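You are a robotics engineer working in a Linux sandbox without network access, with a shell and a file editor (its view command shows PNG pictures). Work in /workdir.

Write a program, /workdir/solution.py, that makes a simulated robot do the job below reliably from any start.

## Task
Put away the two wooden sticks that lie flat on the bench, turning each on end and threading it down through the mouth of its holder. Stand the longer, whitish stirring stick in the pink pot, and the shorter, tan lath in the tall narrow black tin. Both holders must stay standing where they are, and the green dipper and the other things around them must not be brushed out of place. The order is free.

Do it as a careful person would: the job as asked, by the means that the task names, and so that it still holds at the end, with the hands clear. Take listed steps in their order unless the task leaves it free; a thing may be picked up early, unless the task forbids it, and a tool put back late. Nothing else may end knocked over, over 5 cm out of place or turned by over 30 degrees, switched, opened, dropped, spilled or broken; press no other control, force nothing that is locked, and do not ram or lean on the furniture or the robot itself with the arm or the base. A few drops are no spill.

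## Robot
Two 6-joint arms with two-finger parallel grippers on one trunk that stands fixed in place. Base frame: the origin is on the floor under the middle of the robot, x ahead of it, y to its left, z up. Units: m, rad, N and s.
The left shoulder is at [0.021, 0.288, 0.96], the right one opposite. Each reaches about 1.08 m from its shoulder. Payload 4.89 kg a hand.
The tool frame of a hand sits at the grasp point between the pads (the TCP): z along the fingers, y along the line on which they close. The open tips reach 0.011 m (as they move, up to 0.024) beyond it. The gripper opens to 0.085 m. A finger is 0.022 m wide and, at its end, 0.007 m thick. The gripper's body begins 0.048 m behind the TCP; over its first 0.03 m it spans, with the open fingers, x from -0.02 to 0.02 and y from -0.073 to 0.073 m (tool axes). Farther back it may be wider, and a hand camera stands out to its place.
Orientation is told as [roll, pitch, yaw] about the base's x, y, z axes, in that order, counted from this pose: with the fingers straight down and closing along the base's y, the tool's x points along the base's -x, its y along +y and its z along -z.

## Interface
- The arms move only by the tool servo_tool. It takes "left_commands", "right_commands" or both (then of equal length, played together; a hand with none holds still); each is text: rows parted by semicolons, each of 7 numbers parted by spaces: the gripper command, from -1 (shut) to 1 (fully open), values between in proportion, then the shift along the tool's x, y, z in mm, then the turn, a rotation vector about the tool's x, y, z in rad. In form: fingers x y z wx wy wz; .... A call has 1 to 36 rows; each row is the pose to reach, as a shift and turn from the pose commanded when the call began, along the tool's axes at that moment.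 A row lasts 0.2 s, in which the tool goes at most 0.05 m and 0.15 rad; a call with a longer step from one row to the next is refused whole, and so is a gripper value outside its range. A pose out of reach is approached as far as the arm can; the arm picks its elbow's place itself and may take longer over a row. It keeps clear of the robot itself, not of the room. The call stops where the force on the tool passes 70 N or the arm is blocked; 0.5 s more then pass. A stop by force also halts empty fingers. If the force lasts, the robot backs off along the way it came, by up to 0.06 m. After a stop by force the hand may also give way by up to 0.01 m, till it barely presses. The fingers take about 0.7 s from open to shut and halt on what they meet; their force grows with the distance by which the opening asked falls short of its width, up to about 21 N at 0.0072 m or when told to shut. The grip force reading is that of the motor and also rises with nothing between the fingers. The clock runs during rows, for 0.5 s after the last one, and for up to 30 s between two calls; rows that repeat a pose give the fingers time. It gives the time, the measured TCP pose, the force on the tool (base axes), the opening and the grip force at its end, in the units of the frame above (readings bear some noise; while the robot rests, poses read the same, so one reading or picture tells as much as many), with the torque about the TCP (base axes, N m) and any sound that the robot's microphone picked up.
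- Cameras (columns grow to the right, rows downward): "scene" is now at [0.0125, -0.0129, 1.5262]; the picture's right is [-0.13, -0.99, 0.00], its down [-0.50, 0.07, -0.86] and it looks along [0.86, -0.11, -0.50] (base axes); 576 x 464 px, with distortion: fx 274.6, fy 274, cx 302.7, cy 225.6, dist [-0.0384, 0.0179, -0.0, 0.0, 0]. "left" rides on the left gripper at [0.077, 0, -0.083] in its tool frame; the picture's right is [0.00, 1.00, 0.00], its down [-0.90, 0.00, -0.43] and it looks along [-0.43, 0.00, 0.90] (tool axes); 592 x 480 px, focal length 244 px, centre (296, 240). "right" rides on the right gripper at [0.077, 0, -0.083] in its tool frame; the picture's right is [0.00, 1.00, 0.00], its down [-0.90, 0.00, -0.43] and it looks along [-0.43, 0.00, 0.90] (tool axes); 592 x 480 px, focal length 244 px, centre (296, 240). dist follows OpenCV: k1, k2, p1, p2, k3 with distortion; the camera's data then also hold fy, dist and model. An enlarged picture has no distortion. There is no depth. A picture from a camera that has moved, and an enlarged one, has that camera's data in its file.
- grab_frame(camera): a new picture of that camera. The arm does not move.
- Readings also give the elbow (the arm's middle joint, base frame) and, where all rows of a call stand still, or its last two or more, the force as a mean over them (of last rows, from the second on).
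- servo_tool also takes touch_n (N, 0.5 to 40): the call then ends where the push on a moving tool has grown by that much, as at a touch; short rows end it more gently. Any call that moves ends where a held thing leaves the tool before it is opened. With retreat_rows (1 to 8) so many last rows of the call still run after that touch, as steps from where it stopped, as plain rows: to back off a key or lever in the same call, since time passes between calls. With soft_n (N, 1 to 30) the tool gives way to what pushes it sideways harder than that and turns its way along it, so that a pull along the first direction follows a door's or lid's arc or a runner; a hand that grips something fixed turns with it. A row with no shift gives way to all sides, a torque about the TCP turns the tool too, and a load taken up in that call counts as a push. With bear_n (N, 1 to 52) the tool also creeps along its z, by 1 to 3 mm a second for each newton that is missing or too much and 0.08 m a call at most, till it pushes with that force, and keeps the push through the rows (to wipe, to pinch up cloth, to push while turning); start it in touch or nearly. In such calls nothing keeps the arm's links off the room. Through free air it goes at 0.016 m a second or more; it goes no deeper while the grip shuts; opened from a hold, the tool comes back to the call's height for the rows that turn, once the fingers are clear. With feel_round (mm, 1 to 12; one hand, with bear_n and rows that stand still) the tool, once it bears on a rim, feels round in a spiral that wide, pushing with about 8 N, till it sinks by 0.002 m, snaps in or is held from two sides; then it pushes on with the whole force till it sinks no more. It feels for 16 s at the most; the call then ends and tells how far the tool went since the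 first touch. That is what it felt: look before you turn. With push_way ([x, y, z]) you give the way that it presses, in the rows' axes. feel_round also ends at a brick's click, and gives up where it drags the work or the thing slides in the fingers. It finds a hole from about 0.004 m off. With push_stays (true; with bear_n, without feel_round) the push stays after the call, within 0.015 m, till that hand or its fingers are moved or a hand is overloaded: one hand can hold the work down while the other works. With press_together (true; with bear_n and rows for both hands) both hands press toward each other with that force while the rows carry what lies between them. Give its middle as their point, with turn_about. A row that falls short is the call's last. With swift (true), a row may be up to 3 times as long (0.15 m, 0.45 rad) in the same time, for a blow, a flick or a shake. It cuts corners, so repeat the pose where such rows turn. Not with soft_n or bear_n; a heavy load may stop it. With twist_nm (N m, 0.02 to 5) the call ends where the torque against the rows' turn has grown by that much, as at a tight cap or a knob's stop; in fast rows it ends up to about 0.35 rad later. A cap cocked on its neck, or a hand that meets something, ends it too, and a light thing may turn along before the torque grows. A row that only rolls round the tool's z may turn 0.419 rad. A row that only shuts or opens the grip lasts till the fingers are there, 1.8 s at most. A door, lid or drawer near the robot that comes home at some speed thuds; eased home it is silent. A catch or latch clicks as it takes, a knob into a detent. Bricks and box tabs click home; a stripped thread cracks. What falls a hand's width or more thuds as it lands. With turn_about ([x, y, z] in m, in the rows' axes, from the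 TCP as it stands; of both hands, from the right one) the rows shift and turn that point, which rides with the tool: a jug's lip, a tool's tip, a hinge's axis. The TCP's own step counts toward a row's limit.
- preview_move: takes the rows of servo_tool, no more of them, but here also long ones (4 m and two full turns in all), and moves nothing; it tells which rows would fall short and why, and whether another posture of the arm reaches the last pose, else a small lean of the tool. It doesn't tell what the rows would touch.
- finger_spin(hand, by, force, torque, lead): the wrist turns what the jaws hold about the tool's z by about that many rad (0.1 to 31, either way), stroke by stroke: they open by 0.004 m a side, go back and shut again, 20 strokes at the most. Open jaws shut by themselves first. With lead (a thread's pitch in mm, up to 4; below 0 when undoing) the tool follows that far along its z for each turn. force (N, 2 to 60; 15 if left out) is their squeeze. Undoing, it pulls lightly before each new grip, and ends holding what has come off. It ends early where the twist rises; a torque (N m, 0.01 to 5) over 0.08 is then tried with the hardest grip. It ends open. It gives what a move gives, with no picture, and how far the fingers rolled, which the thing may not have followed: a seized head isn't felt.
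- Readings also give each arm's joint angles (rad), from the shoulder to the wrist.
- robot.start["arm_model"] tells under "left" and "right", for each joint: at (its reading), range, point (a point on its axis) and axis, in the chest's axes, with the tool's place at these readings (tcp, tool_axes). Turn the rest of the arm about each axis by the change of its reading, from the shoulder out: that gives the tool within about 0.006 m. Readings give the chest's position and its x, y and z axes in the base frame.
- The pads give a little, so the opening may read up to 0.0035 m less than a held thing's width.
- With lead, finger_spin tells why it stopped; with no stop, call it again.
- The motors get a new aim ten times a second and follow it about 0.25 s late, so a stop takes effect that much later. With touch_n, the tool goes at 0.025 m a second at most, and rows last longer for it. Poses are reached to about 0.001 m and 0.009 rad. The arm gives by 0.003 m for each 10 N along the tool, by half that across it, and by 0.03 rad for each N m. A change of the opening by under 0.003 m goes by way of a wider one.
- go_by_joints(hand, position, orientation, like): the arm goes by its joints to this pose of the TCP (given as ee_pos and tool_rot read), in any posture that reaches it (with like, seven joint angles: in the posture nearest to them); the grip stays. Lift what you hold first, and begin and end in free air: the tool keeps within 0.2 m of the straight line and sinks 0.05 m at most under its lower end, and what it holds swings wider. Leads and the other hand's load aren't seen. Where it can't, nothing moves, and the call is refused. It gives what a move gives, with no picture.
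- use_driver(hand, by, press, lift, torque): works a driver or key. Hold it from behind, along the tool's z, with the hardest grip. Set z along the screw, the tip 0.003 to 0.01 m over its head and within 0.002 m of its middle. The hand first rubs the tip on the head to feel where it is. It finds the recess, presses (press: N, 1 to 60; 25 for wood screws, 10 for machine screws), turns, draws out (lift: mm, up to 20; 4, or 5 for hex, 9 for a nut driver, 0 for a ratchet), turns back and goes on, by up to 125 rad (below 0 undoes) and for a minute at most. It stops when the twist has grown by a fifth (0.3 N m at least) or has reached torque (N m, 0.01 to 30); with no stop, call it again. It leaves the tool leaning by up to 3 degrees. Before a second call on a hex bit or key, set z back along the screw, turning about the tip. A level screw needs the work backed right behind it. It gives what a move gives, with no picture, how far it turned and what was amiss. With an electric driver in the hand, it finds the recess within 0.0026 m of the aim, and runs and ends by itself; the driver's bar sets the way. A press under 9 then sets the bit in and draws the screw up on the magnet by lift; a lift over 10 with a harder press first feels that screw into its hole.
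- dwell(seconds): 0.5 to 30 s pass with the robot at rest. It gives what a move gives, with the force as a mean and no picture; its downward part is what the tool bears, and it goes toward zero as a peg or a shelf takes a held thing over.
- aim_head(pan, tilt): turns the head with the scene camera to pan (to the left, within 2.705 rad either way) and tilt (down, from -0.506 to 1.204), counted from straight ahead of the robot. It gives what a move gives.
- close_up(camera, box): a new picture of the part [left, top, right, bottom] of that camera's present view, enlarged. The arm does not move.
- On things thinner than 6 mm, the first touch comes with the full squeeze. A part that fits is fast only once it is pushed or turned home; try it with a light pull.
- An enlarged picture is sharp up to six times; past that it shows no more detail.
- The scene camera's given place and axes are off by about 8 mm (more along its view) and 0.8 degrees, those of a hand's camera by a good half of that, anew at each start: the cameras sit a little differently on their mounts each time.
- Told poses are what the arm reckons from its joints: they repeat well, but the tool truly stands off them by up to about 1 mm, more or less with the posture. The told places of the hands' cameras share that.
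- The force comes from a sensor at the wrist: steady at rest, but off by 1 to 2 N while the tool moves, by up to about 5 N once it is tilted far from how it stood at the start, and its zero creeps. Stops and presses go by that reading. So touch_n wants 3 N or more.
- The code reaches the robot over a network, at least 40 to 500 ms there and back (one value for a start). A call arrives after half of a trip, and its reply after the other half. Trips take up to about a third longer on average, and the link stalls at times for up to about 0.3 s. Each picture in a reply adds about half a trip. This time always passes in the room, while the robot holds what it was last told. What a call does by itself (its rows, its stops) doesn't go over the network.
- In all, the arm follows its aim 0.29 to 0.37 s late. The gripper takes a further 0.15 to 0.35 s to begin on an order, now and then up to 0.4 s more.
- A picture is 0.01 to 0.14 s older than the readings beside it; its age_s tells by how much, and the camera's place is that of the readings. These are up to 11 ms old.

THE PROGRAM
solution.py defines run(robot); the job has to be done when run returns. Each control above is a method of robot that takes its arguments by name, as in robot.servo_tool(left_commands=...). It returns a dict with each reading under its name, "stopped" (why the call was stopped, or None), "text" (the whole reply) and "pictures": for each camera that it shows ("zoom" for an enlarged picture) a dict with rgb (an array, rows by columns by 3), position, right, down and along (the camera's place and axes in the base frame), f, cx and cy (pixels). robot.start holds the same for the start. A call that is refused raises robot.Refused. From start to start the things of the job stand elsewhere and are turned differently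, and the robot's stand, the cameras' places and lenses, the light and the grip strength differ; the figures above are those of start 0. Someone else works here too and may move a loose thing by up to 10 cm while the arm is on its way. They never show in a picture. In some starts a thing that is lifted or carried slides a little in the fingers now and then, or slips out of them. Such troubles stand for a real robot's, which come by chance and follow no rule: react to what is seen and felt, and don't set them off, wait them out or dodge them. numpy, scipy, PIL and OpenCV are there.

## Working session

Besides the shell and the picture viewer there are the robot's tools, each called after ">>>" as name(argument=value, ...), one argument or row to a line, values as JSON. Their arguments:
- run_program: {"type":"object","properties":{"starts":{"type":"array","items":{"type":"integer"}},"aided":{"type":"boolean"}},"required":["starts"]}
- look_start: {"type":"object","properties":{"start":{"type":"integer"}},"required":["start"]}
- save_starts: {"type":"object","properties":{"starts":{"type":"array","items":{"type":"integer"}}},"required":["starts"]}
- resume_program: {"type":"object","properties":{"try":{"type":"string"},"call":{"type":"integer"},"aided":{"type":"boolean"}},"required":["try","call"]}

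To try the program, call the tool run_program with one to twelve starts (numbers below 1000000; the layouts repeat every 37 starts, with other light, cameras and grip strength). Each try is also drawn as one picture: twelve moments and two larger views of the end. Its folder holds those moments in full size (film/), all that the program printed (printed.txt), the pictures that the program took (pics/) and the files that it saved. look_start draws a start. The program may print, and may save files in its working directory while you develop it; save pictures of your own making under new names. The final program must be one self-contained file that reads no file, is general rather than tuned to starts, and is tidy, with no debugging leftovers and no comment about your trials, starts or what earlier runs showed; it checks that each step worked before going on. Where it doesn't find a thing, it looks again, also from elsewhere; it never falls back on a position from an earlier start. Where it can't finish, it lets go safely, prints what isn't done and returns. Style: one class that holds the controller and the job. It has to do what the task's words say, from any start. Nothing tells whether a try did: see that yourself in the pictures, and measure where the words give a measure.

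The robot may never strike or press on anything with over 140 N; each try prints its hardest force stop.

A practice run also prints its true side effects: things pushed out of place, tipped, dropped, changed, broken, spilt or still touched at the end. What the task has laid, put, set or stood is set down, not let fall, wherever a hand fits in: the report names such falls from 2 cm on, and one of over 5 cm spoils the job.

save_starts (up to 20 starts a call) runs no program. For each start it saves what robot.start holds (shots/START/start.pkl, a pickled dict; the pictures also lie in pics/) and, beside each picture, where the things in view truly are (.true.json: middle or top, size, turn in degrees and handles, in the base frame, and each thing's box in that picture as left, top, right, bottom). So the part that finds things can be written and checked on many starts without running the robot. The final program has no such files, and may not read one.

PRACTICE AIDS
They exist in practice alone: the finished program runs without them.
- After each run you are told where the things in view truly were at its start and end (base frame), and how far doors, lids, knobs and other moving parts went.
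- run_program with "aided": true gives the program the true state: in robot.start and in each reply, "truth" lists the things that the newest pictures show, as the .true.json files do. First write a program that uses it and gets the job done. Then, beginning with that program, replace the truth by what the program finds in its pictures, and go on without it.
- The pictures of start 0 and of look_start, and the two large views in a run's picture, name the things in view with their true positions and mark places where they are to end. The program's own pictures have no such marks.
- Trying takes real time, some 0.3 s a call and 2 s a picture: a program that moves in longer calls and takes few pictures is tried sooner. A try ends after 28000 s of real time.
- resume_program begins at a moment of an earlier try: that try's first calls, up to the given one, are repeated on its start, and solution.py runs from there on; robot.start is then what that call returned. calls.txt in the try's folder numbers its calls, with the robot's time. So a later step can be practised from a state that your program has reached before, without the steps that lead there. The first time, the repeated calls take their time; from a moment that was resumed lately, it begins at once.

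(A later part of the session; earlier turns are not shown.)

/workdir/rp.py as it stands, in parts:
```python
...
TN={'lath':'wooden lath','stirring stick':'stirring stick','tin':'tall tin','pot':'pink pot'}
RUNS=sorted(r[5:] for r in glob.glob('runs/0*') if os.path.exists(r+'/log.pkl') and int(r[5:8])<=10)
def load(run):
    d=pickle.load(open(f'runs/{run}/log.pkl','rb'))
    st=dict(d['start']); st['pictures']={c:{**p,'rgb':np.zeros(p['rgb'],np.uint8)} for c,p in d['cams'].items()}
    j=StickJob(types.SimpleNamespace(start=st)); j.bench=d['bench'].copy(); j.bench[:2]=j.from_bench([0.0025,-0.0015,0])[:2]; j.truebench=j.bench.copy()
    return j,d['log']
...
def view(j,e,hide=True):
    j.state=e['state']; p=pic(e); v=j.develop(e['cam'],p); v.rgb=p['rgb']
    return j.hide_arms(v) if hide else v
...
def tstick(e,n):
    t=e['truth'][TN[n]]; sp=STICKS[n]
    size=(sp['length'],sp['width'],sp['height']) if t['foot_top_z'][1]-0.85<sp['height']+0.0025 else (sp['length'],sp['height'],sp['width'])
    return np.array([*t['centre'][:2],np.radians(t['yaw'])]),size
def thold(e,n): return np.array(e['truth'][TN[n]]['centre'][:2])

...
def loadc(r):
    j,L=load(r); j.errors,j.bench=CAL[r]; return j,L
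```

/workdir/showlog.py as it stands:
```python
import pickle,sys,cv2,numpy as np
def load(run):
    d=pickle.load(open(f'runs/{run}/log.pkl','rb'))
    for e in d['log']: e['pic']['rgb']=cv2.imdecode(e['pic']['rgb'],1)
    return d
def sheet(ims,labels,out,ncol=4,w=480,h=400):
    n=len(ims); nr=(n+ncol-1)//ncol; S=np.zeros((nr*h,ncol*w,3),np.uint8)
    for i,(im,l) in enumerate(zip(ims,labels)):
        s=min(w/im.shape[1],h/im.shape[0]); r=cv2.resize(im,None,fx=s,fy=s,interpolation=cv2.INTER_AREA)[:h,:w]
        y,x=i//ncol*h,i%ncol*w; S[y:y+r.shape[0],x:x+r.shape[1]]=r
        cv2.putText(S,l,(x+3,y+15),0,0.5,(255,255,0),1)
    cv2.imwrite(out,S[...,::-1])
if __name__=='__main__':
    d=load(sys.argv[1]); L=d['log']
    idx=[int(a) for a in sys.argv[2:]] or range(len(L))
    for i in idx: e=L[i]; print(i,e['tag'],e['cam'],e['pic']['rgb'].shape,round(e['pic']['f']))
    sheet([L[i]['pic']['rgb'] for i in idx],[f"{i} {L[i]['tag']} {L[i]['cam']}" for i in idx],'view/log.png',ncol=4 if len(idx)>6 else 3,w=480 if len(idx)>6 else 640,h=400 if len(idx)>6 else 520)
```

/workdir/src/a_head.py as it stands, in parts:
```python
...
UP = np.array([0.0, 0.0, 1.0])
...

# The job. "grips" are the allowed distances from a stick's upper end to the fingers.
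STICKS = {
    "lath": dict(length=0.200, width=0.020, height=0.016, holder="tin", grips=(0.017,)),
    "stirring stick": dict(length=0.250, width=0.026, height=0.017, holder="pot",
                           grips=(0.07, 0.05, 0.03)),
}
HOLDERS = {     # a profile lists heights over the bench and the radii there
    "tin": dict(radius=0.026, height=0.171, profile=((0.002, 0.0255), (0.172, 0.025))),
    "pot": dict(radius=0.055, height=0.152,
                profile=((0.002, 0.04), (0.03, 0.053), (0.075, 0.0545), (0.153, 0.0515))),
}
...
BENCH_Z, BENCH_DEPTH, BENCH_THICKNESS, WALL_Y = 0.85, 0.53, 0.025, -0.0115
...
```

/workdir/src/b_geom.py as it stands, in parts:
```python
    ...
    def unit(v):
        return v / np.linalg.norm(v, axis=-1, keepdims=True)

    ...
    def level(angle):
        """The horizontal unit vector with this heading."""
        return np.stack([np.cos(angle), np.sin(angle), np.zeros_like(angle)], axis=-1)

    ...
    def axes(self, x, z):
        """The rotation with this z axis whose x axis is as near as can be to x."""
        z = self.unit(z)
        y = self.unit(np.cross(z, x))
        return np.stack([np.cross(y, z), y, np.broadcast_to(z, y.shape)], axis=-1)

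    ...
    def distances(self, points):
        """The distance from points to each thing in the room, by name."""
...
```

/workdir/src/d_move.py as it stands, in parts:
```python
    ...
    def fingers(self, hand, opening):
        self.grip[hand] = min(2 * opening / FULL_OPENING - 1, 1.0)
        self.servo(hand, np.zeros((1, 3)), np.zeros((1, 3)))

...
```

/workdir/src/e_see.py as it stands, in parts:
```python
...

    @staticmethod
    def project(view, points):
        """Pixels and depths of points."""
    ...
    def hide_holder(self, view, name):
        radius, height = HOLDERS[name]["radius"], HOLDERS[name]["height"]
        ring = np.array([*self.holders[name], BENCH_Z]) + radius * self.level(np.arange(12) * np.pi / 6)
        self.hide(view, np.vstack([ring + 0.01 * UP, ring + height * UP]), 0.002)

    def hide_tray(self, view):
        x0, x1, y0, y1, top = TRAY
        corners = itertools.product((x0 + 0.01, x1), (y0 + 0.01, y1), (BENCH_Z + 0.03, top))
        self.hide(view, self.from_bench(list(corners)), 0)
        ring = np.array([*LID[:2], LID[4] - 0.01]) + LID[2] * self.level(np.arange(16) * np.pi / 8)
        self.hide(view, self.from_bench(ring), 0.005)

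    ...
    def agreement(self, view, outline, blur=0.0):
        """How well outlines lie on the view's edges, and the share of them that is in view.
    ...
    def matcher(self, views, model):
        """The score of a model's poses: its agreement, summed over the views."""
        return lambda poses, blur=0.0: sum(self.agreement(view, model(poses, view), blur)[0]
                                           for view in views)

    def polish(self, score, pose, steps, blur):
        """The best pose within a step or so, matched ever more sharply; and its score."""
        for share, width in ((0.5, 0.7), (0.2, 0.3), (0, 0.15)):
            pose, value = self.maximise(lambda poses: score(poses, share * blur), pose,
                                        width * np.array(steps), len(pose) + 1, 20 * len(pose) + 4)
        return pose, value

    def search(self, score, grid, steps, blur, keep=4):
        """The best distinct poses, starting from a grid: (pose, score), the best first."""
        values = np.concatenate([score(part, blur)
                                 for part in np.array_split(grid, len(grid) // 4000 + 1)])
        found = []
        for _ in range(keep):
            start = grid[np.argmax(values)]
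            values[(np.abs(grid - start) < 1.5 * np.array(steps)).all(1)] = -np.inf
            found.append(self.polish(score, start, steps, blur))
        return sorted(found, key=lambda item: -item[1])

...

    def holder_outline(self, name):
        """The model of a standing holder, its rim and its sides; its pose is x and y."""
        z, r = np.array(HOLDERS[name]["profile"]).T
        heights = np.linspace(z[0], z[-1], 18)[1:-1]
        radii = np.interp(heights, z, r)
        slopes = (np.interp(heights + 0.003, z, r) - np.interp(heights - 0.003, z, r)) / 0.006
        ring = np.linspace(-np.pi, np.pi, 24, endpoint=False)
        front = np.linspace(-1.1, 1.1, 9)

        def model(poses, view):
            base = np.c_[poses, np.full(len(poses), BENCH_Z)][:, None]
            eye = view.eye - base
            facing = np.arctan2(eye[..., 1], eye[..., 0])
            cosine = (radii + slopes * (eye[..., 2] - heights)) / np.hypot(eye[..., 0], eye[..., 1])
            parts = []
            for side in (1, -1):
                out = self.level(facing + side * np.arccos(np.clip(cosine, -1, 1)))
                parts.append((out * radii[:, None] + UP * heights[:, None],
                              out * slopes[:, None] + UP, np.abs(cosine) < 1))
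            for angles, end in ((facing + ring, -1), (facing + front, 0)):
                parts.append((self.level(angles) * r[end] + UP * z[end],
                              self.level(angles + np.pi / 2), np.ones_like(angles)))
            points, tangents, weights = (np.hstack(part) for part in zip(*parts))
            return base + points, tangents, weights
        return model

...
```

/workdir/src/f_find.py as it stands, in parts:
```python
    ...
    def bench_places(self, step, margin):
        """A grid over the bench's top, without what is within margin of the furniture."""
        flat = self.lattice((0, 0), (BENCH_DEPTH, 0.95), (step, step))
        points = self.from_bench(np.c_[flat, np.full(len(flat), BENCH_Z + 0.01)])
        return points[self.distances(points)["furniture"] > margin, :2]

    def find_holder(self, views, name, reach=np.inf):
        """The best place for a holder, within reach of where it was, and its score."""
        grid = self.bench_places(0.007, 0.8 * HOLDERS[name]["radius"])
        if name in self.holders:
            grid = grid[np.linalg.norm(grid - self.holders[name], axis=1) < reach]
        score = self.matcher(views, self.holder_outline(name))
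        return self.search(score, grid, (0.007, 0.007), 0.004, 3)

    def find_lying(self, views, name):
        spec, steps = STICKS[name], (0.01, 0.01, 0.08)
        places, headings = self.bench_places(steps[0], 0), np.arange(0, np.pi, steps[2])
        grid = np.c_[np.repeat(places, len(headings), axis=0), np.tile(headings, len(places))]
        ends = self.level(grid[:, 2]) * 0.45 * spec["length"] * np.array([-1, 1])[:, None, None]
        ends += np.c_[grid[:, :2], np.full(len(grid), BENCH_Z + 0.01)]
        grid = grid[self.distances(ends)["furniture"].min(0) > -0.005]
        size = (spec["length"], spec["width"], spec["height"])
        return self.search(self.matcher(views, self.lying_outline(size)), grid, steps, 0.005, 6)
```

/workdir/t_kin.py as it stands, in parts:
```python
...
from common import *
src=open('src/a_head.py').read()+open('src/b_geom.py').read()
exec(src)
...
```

View /workdir/view/log.png

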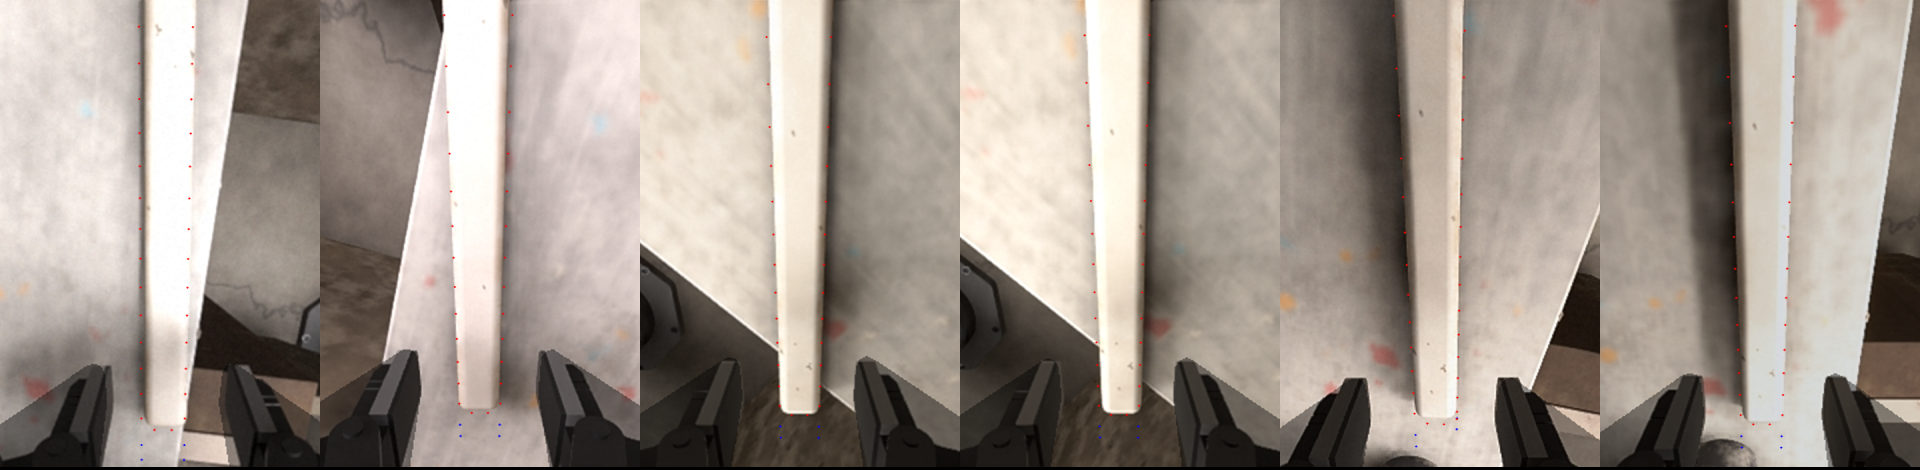

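```bash
cd /workdir && python3 - <<'E'
s=open('src/e_see.py').read()
a=s.index('    @staticmethod\n    def box_outline'); b=s.index('    def holder_outline')
s=s[:a]+'''    def stick_outline(self, stick, centres, rotations, eye):
        """The silhouettes of a stick. Edges that run on past its ends count against them."""
        rounding = STICKS[stick.name]["rounding"]
        half = np.array([stick.length, stick.width, stick.height]) / 2 - rounding
        seen = np.einsum("mi,mij->mj", eye - centres, rotations)
        facing = np.where(np.abs(seen) > half, np.sign(seen), 0)
        past = half[0] + rounding + np.array([0.008, 0.016])
        spots = (np.r_[np.linspace(-0.97, 0.97, 20) * half[0], past, -past],
                 np.array([-0.5, 0.5]) * half[1], np.array([-0.5, 0.5]) * half[2])
        worths = (np.repeat([1.0, -1.0], (20, 4)), np.full(2, 2.0), np.full(2, 1.0))
        points, tangents, weights = [], [], []
        for a, side in itertools.product(range(3), (1, -1)):
            line, b, c = np.eye(3)[a], (a + 1) % 3, (a + 2) % 3
            corner = np.zeros_like(centres)
            corner[:, b] = np.where(facing[:, c] != 0, side * facing[:, c], facing[:, b])
            corner[:, c] = np.where(facing[:, b] != 0, -side * facing[:, b], facing[:, c])
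            edge = corner * half + side * rounding * self.unit(np.cross(seen - corner * half, line))
            points.append(edge[:, None] + spots[a][:, None] * line)
            tangents.append(np.broadcast_to(line, points[-1].shape))
            weights.append(facing[:, [b, c]].any(1)[:, None] * worths[a])
        turn = np.swapaxes(rotations, 1, 2)
        return (centres[:, None] + np.hstack(points) @ turn, np.hstack(tangents) @ turn,
                np.hstack(weights))

    def lying_outline(self, stick):
        """The model of a stick that lies on the bench; a pose is its x, y and heading."""
        def model(poses, view):
            centres = np.c_[poses[:, :2], np.full(len(poses), BENCH_Z + stick.height / 2)]
            return self.stick_outline(stick, centres, self.axes(self.level(poses[:, 2]), UP), view.eye)
        return model

'''+s[b:]
open('src/e_see.py','w').write(s)
s=open('src/a_head.py').read()
s=s.replace('''height=0.016, holder="tin", grips=(0.017,)),''','''height=0.016, rounding=0.002, holder="tin",
                 grips=(0.017,)),''').replace('height=0.017, holder="pot",','height=0.017, rounding=0.006, holder="pot",')
open('src/a_head.py','w').write(s)
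s=open('rp.py').read()
s=s.replace("return np.array([*t['centre'][:2],np.radians(t['yaw'])]),size","return np.array([*t['centre'][:2],np.radians(t['yaw'])]),SimpleNamespace(name=n,length=size[0],width=size[1],height=size[2])")
open('rp.py','w').write(s)
E
cat > fitstick.py <<'E'
from rp import *
V=[]
for r in RUNS:
    j,L=loadc(r)
    for e in [e for e in L if e['tag']=='survey'][:2]+[e for e in L if e['tag'].startswith('pre:')]:
        if e['tag']!='survey' and e['truth'][TN[e['tag'][4:]]]['foot_top_z'][1]>0.869: continue
        v=view(j,e); del v.rgb,v.colour; V.append((j,v,e))
for n in STICKS:
  for kind in ('scene','right','pre'):
    W=[x for x in V if (x[2]['tag']=='survey' and x[2]['cam']==kind) or x[2]['tag']==kind+':'+n]; o=f'{n} {kind}'
    for r in np.arange(0,0.0085,0.001):
        STICKS[n]['rounding']=r
        o+=f" {np.mean([j.polish(j.matcher([v],j.lying_outline(st)),t,(0.002,0.002,0.02),0.001)[1] for j,v,e in W[::2] for t,st in [tstick(e,n)]]):.2f}"
    print(o)
E
python3 fitstick.py
```

```text
lath scene 0.81 0.87 0.91 0.92 0.92 0.91 0.88 0.85 0.80
lath right 0.89 0.96 1.00 1.01 1.00 0.98 0.94 0.92 0.91
lath pre 0.77 0.81 0.83 0.86 0.87 0.89 0.89 0.88 0.88
stirring stick scene 0.68 0.69 0.68 0.69 0.73 0.78 0.83 0.89 0.95
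stirring stick right 0.61 0.64 0.64 0.65 0.67 0.72 0.78 0.84 0.89
stirring stick pre 0.51 0.54 0.57 0.59 0.62 0.65 0.68 0.70 0.73
```

```bash
cd /workdir && python3 - <<'E'
s=open('fitstick.py').read()
a=s.index('for n in STICKS:')
s=s[:a]+'''n='stirring stick'
for kind in ('scene','right','pre'):
  W=[x for x in V if (x[2]['tag']=='survey' and x[2]['cam']==kind) or x[2]['tag']==kind+':'+n]
  for dl,dw,dh in ((0,0,0),(0,.001,0),(0,.002,0),(0,.001,.001),(0,.002,.002),(0,.003,.001),(.002,.002,.002)):
    o=f'{kind} {dl} {dw} {dh}'
    for r in (0.004,0.005,0.006,0.007):
        STICKS[n]['rounding']=r; S=[]
        for j,v,e in W[::2]:
            t,st=tstick(e,n); st.length-=dl; st.width-=dw; st.height-=dh
            S.append(j.polish(j.matcher([v],j.lying_outline(st)),t,(0.002,0.002,0.02),0.001)[1])
        o+=f' {np.mean(S):.2f}'
    print(o)
'''
open('fitstick.py','w').write(s)
E
python3 fitstick.py
```

```text
scene 0 0 0 0.73 0.78 0.83 0.90
scene 0 0.001 0 0.77 0.82 0.87 0.93
scene 0 0.002 0 0.80 0.85 0.91 0.95
scene 0 0.001 0.001 0.81 0.86 0.93 0.96
scene 0 0.002 0.002 0.90 0.94 0.95 0.93
scene 0 0.003 0.001 0.89 0.93 0.95 0.93
scene 0.002 0.002 0.002 0.94 0.97 0.98 0.96
right 0 0 0 0.67 0.71 0.78 0.84
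right 0 0.001 0 0.74 0.80 0.85 0.91
right 0 0.002 0 0.82 0.87 0.94 0.99
right 0 0.001 0.001 0.78 0.84 0.89 0.95
right 0 0.002 0.002 0.89 0.96 1.01 1.04
right 0 0.003 0.001 0.93 0.99 1.02 1.03
right 0.002 0.002 0.002 0.94 1.00 1.03 1.04
pre 0 0 0 0.62 0.65 0.68 0.70
pre 0 0.001 0 0.72 0.74 0.74 0.74
pre 0 0.002 0 0.70 0.69 0.69 0.68
pre 0 0.001 0.001 0.73 0.74 0.74 0.74
pre 0 0.002 0.002 0.69 0.68 0.68 0.68
pre 0 0.003 0.001 0.65 0.65 0.64 0.65
pre 0.002 0.002 0.002 0.69 0.68 0.67 0.68
```

```bash
cd /workdir && python3 - <<'E'
s=open('src/a_head.py').read()
a=s.index('# The job.'); b=s.index('HOLDERS = {')
s=s[:a]+'''# The job. "grips" are the allowed distances from a stick's upper end to the fingers. A stick
# looks like a box that is "inset" all round and then padded out by "rounding".
STICKS = {
    "lath": dict(length=0.200, width=0.020, height=0.016, inset=0.0025, rounding=0.0022,
                 holder="tin", grips=(0.017,)),
    "stirring stick": dict(length=0.250, width=0.026, height=0.017, inset=0.0067, rounding=0.006,
                           holder="pot", grips=(0.07, 0.05, 0.03)),
}
'''+s[b:]
open('src/a_head.py','w').write(s)
s=open('src/e_see.py').read()
s=s.replace('''        rounding = STICKS[stick.name]["rounding"]
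        half = np.array([stick.length, stick.width, stick.height]) / 2 - rounding
''','''        inset, rounding = STICKS[stick.name]["inset"], STICKS[stick.name]["rounding"]
        half = np.array([stick.length, stick.width, stick.height]) / 2 - inset
''')
open('src/e_see.py','w').write(s)
s=open('src/f_find.py').read()
a=s.index('    def find_lying')
s=s[:a]+'''    def lying_matches(self, views, name, grid, steps, blur, keep):
        """The likeliest ways in which a stick lies, on its broad or its narrow side."""
        spec, found = STICKS[name], []
        broad, narrow = (SimpleNamespace(name=name, length=spec["length"], width=spec[a], height=spec[b])
                         for a, b in (("width", "height"), ("height", "width")))
        score = self.matcher(views, self.lying_outline(narrow))
        for pose, value in self.search(self.matcher(views, self.lying_outline(broad)), grid, steps, blur, keep):
            other, other_value = self.polish(score, pose, np.array(steps) / 2, blur / 2)
            shape = broad
            if other_value > 1.05 * value:
                shape, pose, value = narrow, other, other_value
            found.append(SimpleNamespace(**vars(shape), pose=pose, value=value, axis=self.level(pose[2]),
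                                         centre=np.array([*pose[:2], BENCH_Z + shape.height / 2])))
        return sorted(found, key=lambda stick: -stick.value)

    def find_lying(self, views, names):
        """The sticks of these names, each matched to a different thing on the bench."""
        steps = (0.01, 0.01, 0.07)
        places, headings = self.bench_places(steps[0], 0), np.arange(0, np.pi, steps[2])
        grid = np.c_[np.repeat(places, len(headings), axis=0), np.tile(headings, len(places))]
        ends = self.level(grid[:, 2]) * 0.09 * np.array([-1, 1])[:, None, None]
        ends += np.c_[grid[:, :2], np.full(len(grid), BENCH_Z + 0.01)]
        grid = grid[self.distances(ends)["furniture"].min(0) > -0.005]
        options = [self.lying_matches(views, name, grid, steps, 0.005, 8) for name in names]

        def worth(sticks):
            same = any(np.linalg.norm(np.cross(a.centre - b.centre, a.axis)) < 0.012
                       and abs(a.axis @ b.axis) > 0.98 and np.linalg.norm(a.centre - b.centre) < 0.18
                       for a, b in itertools.combinations(sticks, 2))
            return max(s.value for s in sticks) if same else sum(s.value for s in sticks)

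        return max(itertools.product(*options), key=worth)
'''
open('src/f_find.py','w').write(s)
s=open('src/e_see.py').read()
s=s.replace("values[(np.abs(grid - start) < 1.5 * np.array(steps)).all(1)]","values[(np.abs(grid - start) < 2.5 * np.array(steps)).all(1)]")
open('src/e_see.py','w').write(s)
E
cat >> rp.py <<'E'
def derr(p,t):
    a=t[2]; d=p[:2]-t[:2]; return np.array([d@[np.cos(a),np.sin(a)],d@[-np.sin(a),np.cos(a)],np.degrees((p[2]-a+np.pi/2)%np.pi-np.pi/2)/1000])*1000
E
cat > t5.py <<'E'
from rp import *
out=[]
for r in RUNS[int(sys.argv[1])::2]:
    j,L=loadc(r); S=[e for e in L if e['tag']=='survey']
    for k in range(0,len(S),3):
        E=S[k:k+3]; V=[view(j,e) for e in E]; e=E[-1]; j.holders={}; rec=dict(run=r,k=k)
        for n in ('pot','tin'):
            f=j.find_holder(V,n); j.holders[n]=f[0][0]; rec[n]=(f[0][1],np.linalg.norm(f[0][0]-thold(e,n))*1000)
        for v in V:
            for n in HOLDERS: j.hide_holder(v,n)
            j.hide_tray(v)
        for st in j.find_lying(V,list(STICKS)):
            n=st.name; t,sh=tstick(e,n); z=e['truth'][TN[n]]['foot_top_z']
            per=np.array([j.agreement(v,j.lying_outline(st)(st.pose[None],v)) for v in V])[...,0]
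            rec[n]=dict(there=z[0]>0.84 and z[1]<0.9,value=st.value,err=derr(st.pose,t),side=st.width==sh.width,per=per)
        out.append(rec)
pickle.dump(out,open(f'out{sys.argv[1]}.pkl','wb'))
E
cat > t5r.py <<'E'
import pickle,numpy as np
np.set_printoptions(precision=2,suppress=True,linewidth=200)
O=pickle.load(open('out0.pkl','rb'))+pickle.load(open('out1.pkl','rb'))
for n in ('pot','tin'): A=np.array([r[n] for r in O]); print(n,'score min',np.sort(A[:,0])[:4],'err max',np.sort(A[:,1])[-4:])
for n in ('lath','stirring stick'):
    T=[r for r in O if r[n]['there']]; F=[r for r in O if not r[n]['there']]
    print(n,len(T),'true values',np.sort([r[n]['value'] for r in T])[:6],'junk',np.sort([r[n]['value'] for r in F])[-6:])
    print('  best view true',np.sort([r[n]['per'][:,0].max() for r in T])[:6],'junk',np.sort([r[n]['per'][:,0].max() for r in F])[-6:])
    print('  err rms',np.sqrt(np.mean([r[n]['err']**2 for r in T],0)))
    for r in T:
        if np.abs(r[n]['err']).max()>3.5 or not r[n]['side']: print('   ',r['run'],r['k'],r[n]['err'],r[n]['side'],r[n]['per'].T.ravel())
E
export OMP_NUM_THREADS=1 OPENBLAS_NUM_THREADS=1; time (python3 t5.py 0 & python3 t5.py 1; wait); python3 t5r.py
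```

```text
pot score min [1.47 1.48 1.5  1.5 ] err max [2.37 2.46 2.54 2.57]
tin score min [1.72 1.73 1.77 1.77] err max [2.13 2.19 2.36 2.5 ]
lath 46 true values [1.67 1.9  1.91 2.06 2.07 2.1 ] junk [1.44 1.46 1.46 1.47 2.33 2.34]
  best view true [0.73 0.73 0.77 0.82 0.85 0.88] junk [0.59 0.6  0.71 0.73 0.89 0.91]
  err rms [11.23 41.65 13.25]
    008_start114 0 [ 1.62  0.27 -0.45] False [1.02 1.04 0.57 1.   1.   0.77]
    008_start266 0 [ 1.25 -0.34 -0.46] False [0.6  1.06 0.24 1.   1.   0.83]
    008_start266 3 [0.25 0.05 0.33] False [0.74 1.05 0.42 1.   1.   1.  ]
    008_start38 0 [-0.93  1.49  0.68] False [0.6  0.56 0.9  1.   1.   1.  ]
    008_start76 0 [ 2.19 -0.16 -0.39] False [0.61 0.73 0.32 1.   1.   0.7 ]
    008_start76 3 [3.42 1.01 0.41] False [0.93 0.9  0.3  1.   1.   0.63]
    009_start199 3 [1.31 0.47 0.38] False [0.94 1.04 0.55 1.   1.   1.  ]
    007_start9 0 [-0.67 -1.27  0.42] False [0.66 0.82 0.66 1.   1.   1.  ]
    007_start9 3 [  75.29 -282.41   89.83] True [0.62 0.89 0.81 1.   1.   1.  ]
    008_start161 0 [1.3  0.08 0.58] False [0.73 1.06 0.52 1.   1.   1.  ]
    008_start161 3 [-3.66  0.32  0.34] True [0.62 1.01 0.44 1.   1.   0.75]
    008_start304 0 [-0.75 -1.42 -0.31] False [0.66 1.15 0.37 1.   1.   0.67]
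    009_start389 0 [-1.23 -1.38 -0.03] False [0.94 1.13 0.62 1.   1.   1.  ]
    009_start465 0 [-2.36 -1.43 -0.13] False [0.96 1.   0.17 1.   1.   0.29]
    009_start617 0 [ 6.64 -1.1  -0.27] True [0.97 1.04 0.2  1.   1.   0.54]
stirring stick 85 true values [1.28 1.46 1.59 1.82 1.82 1.85] junk [1.23 1.23 1.24 1.27 1.3  1.3 ]
  best view true [0.48 0.54 0.59 0.64 0.65 0.69] junk [0.58 0.59 0.6  0.6  0.6  0.64]
  err rms [37.93  9.52  9.69]
    008_start76 6 [-174.4    61.91   -3.58] True [0.4  0.48 0.4  1.   1.   1.  ]
    007_start9 3 [-302.56  -56.91   89.24] True [0.5  0.59 0.51 1.   1.   1.  ]
    007_start9 6 [-6.43 23.86 -0.24] True [0.44 0.48 0.54 1.   1.   1.  ]
    008_start123 0 [-9.31 -0.16  0.41] False [0.89 0.81 0.93 1.   1.   1.  ]
    008_start123 3 [-6.97 -0.    0.39] False [0.88 0.86 0.88 1.   1.   1.  ]
    009_start313 0 [-0.3   1.77  0.21] False [0.9  0.77 0.86 1.   1.   1.  ]
    009_start313 3 [-0.48  1.76  0.17] False [0.9  0.82 0.87 1.   1.   1.  ]
    009_start313 6 [0.24 1.8  0.39] False [0.89 0.82 0.82 1.   1.   1.  ]
    009_start389 0 [ 4.38 -0.34 -0.02] True [0.8  0.76 0.95 1.   1.   1.  ]
    009_start389 3 [ 3.9  -0.33  0.08] True [0.81 0.71 0.99 1.   1.   1.  ]
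    009_start389 9 [-2.7  -0.77  0.2 ] False [0.81 0.92 0.42 1.   1.   1.  ]
    009_start617 3 [-1.67 -1.22 -0.04] False [0.55 1.03 0.31 1.   1.   0.54]
real	3m3.925s
user	5m37.596s
sys	0m3.178s
```

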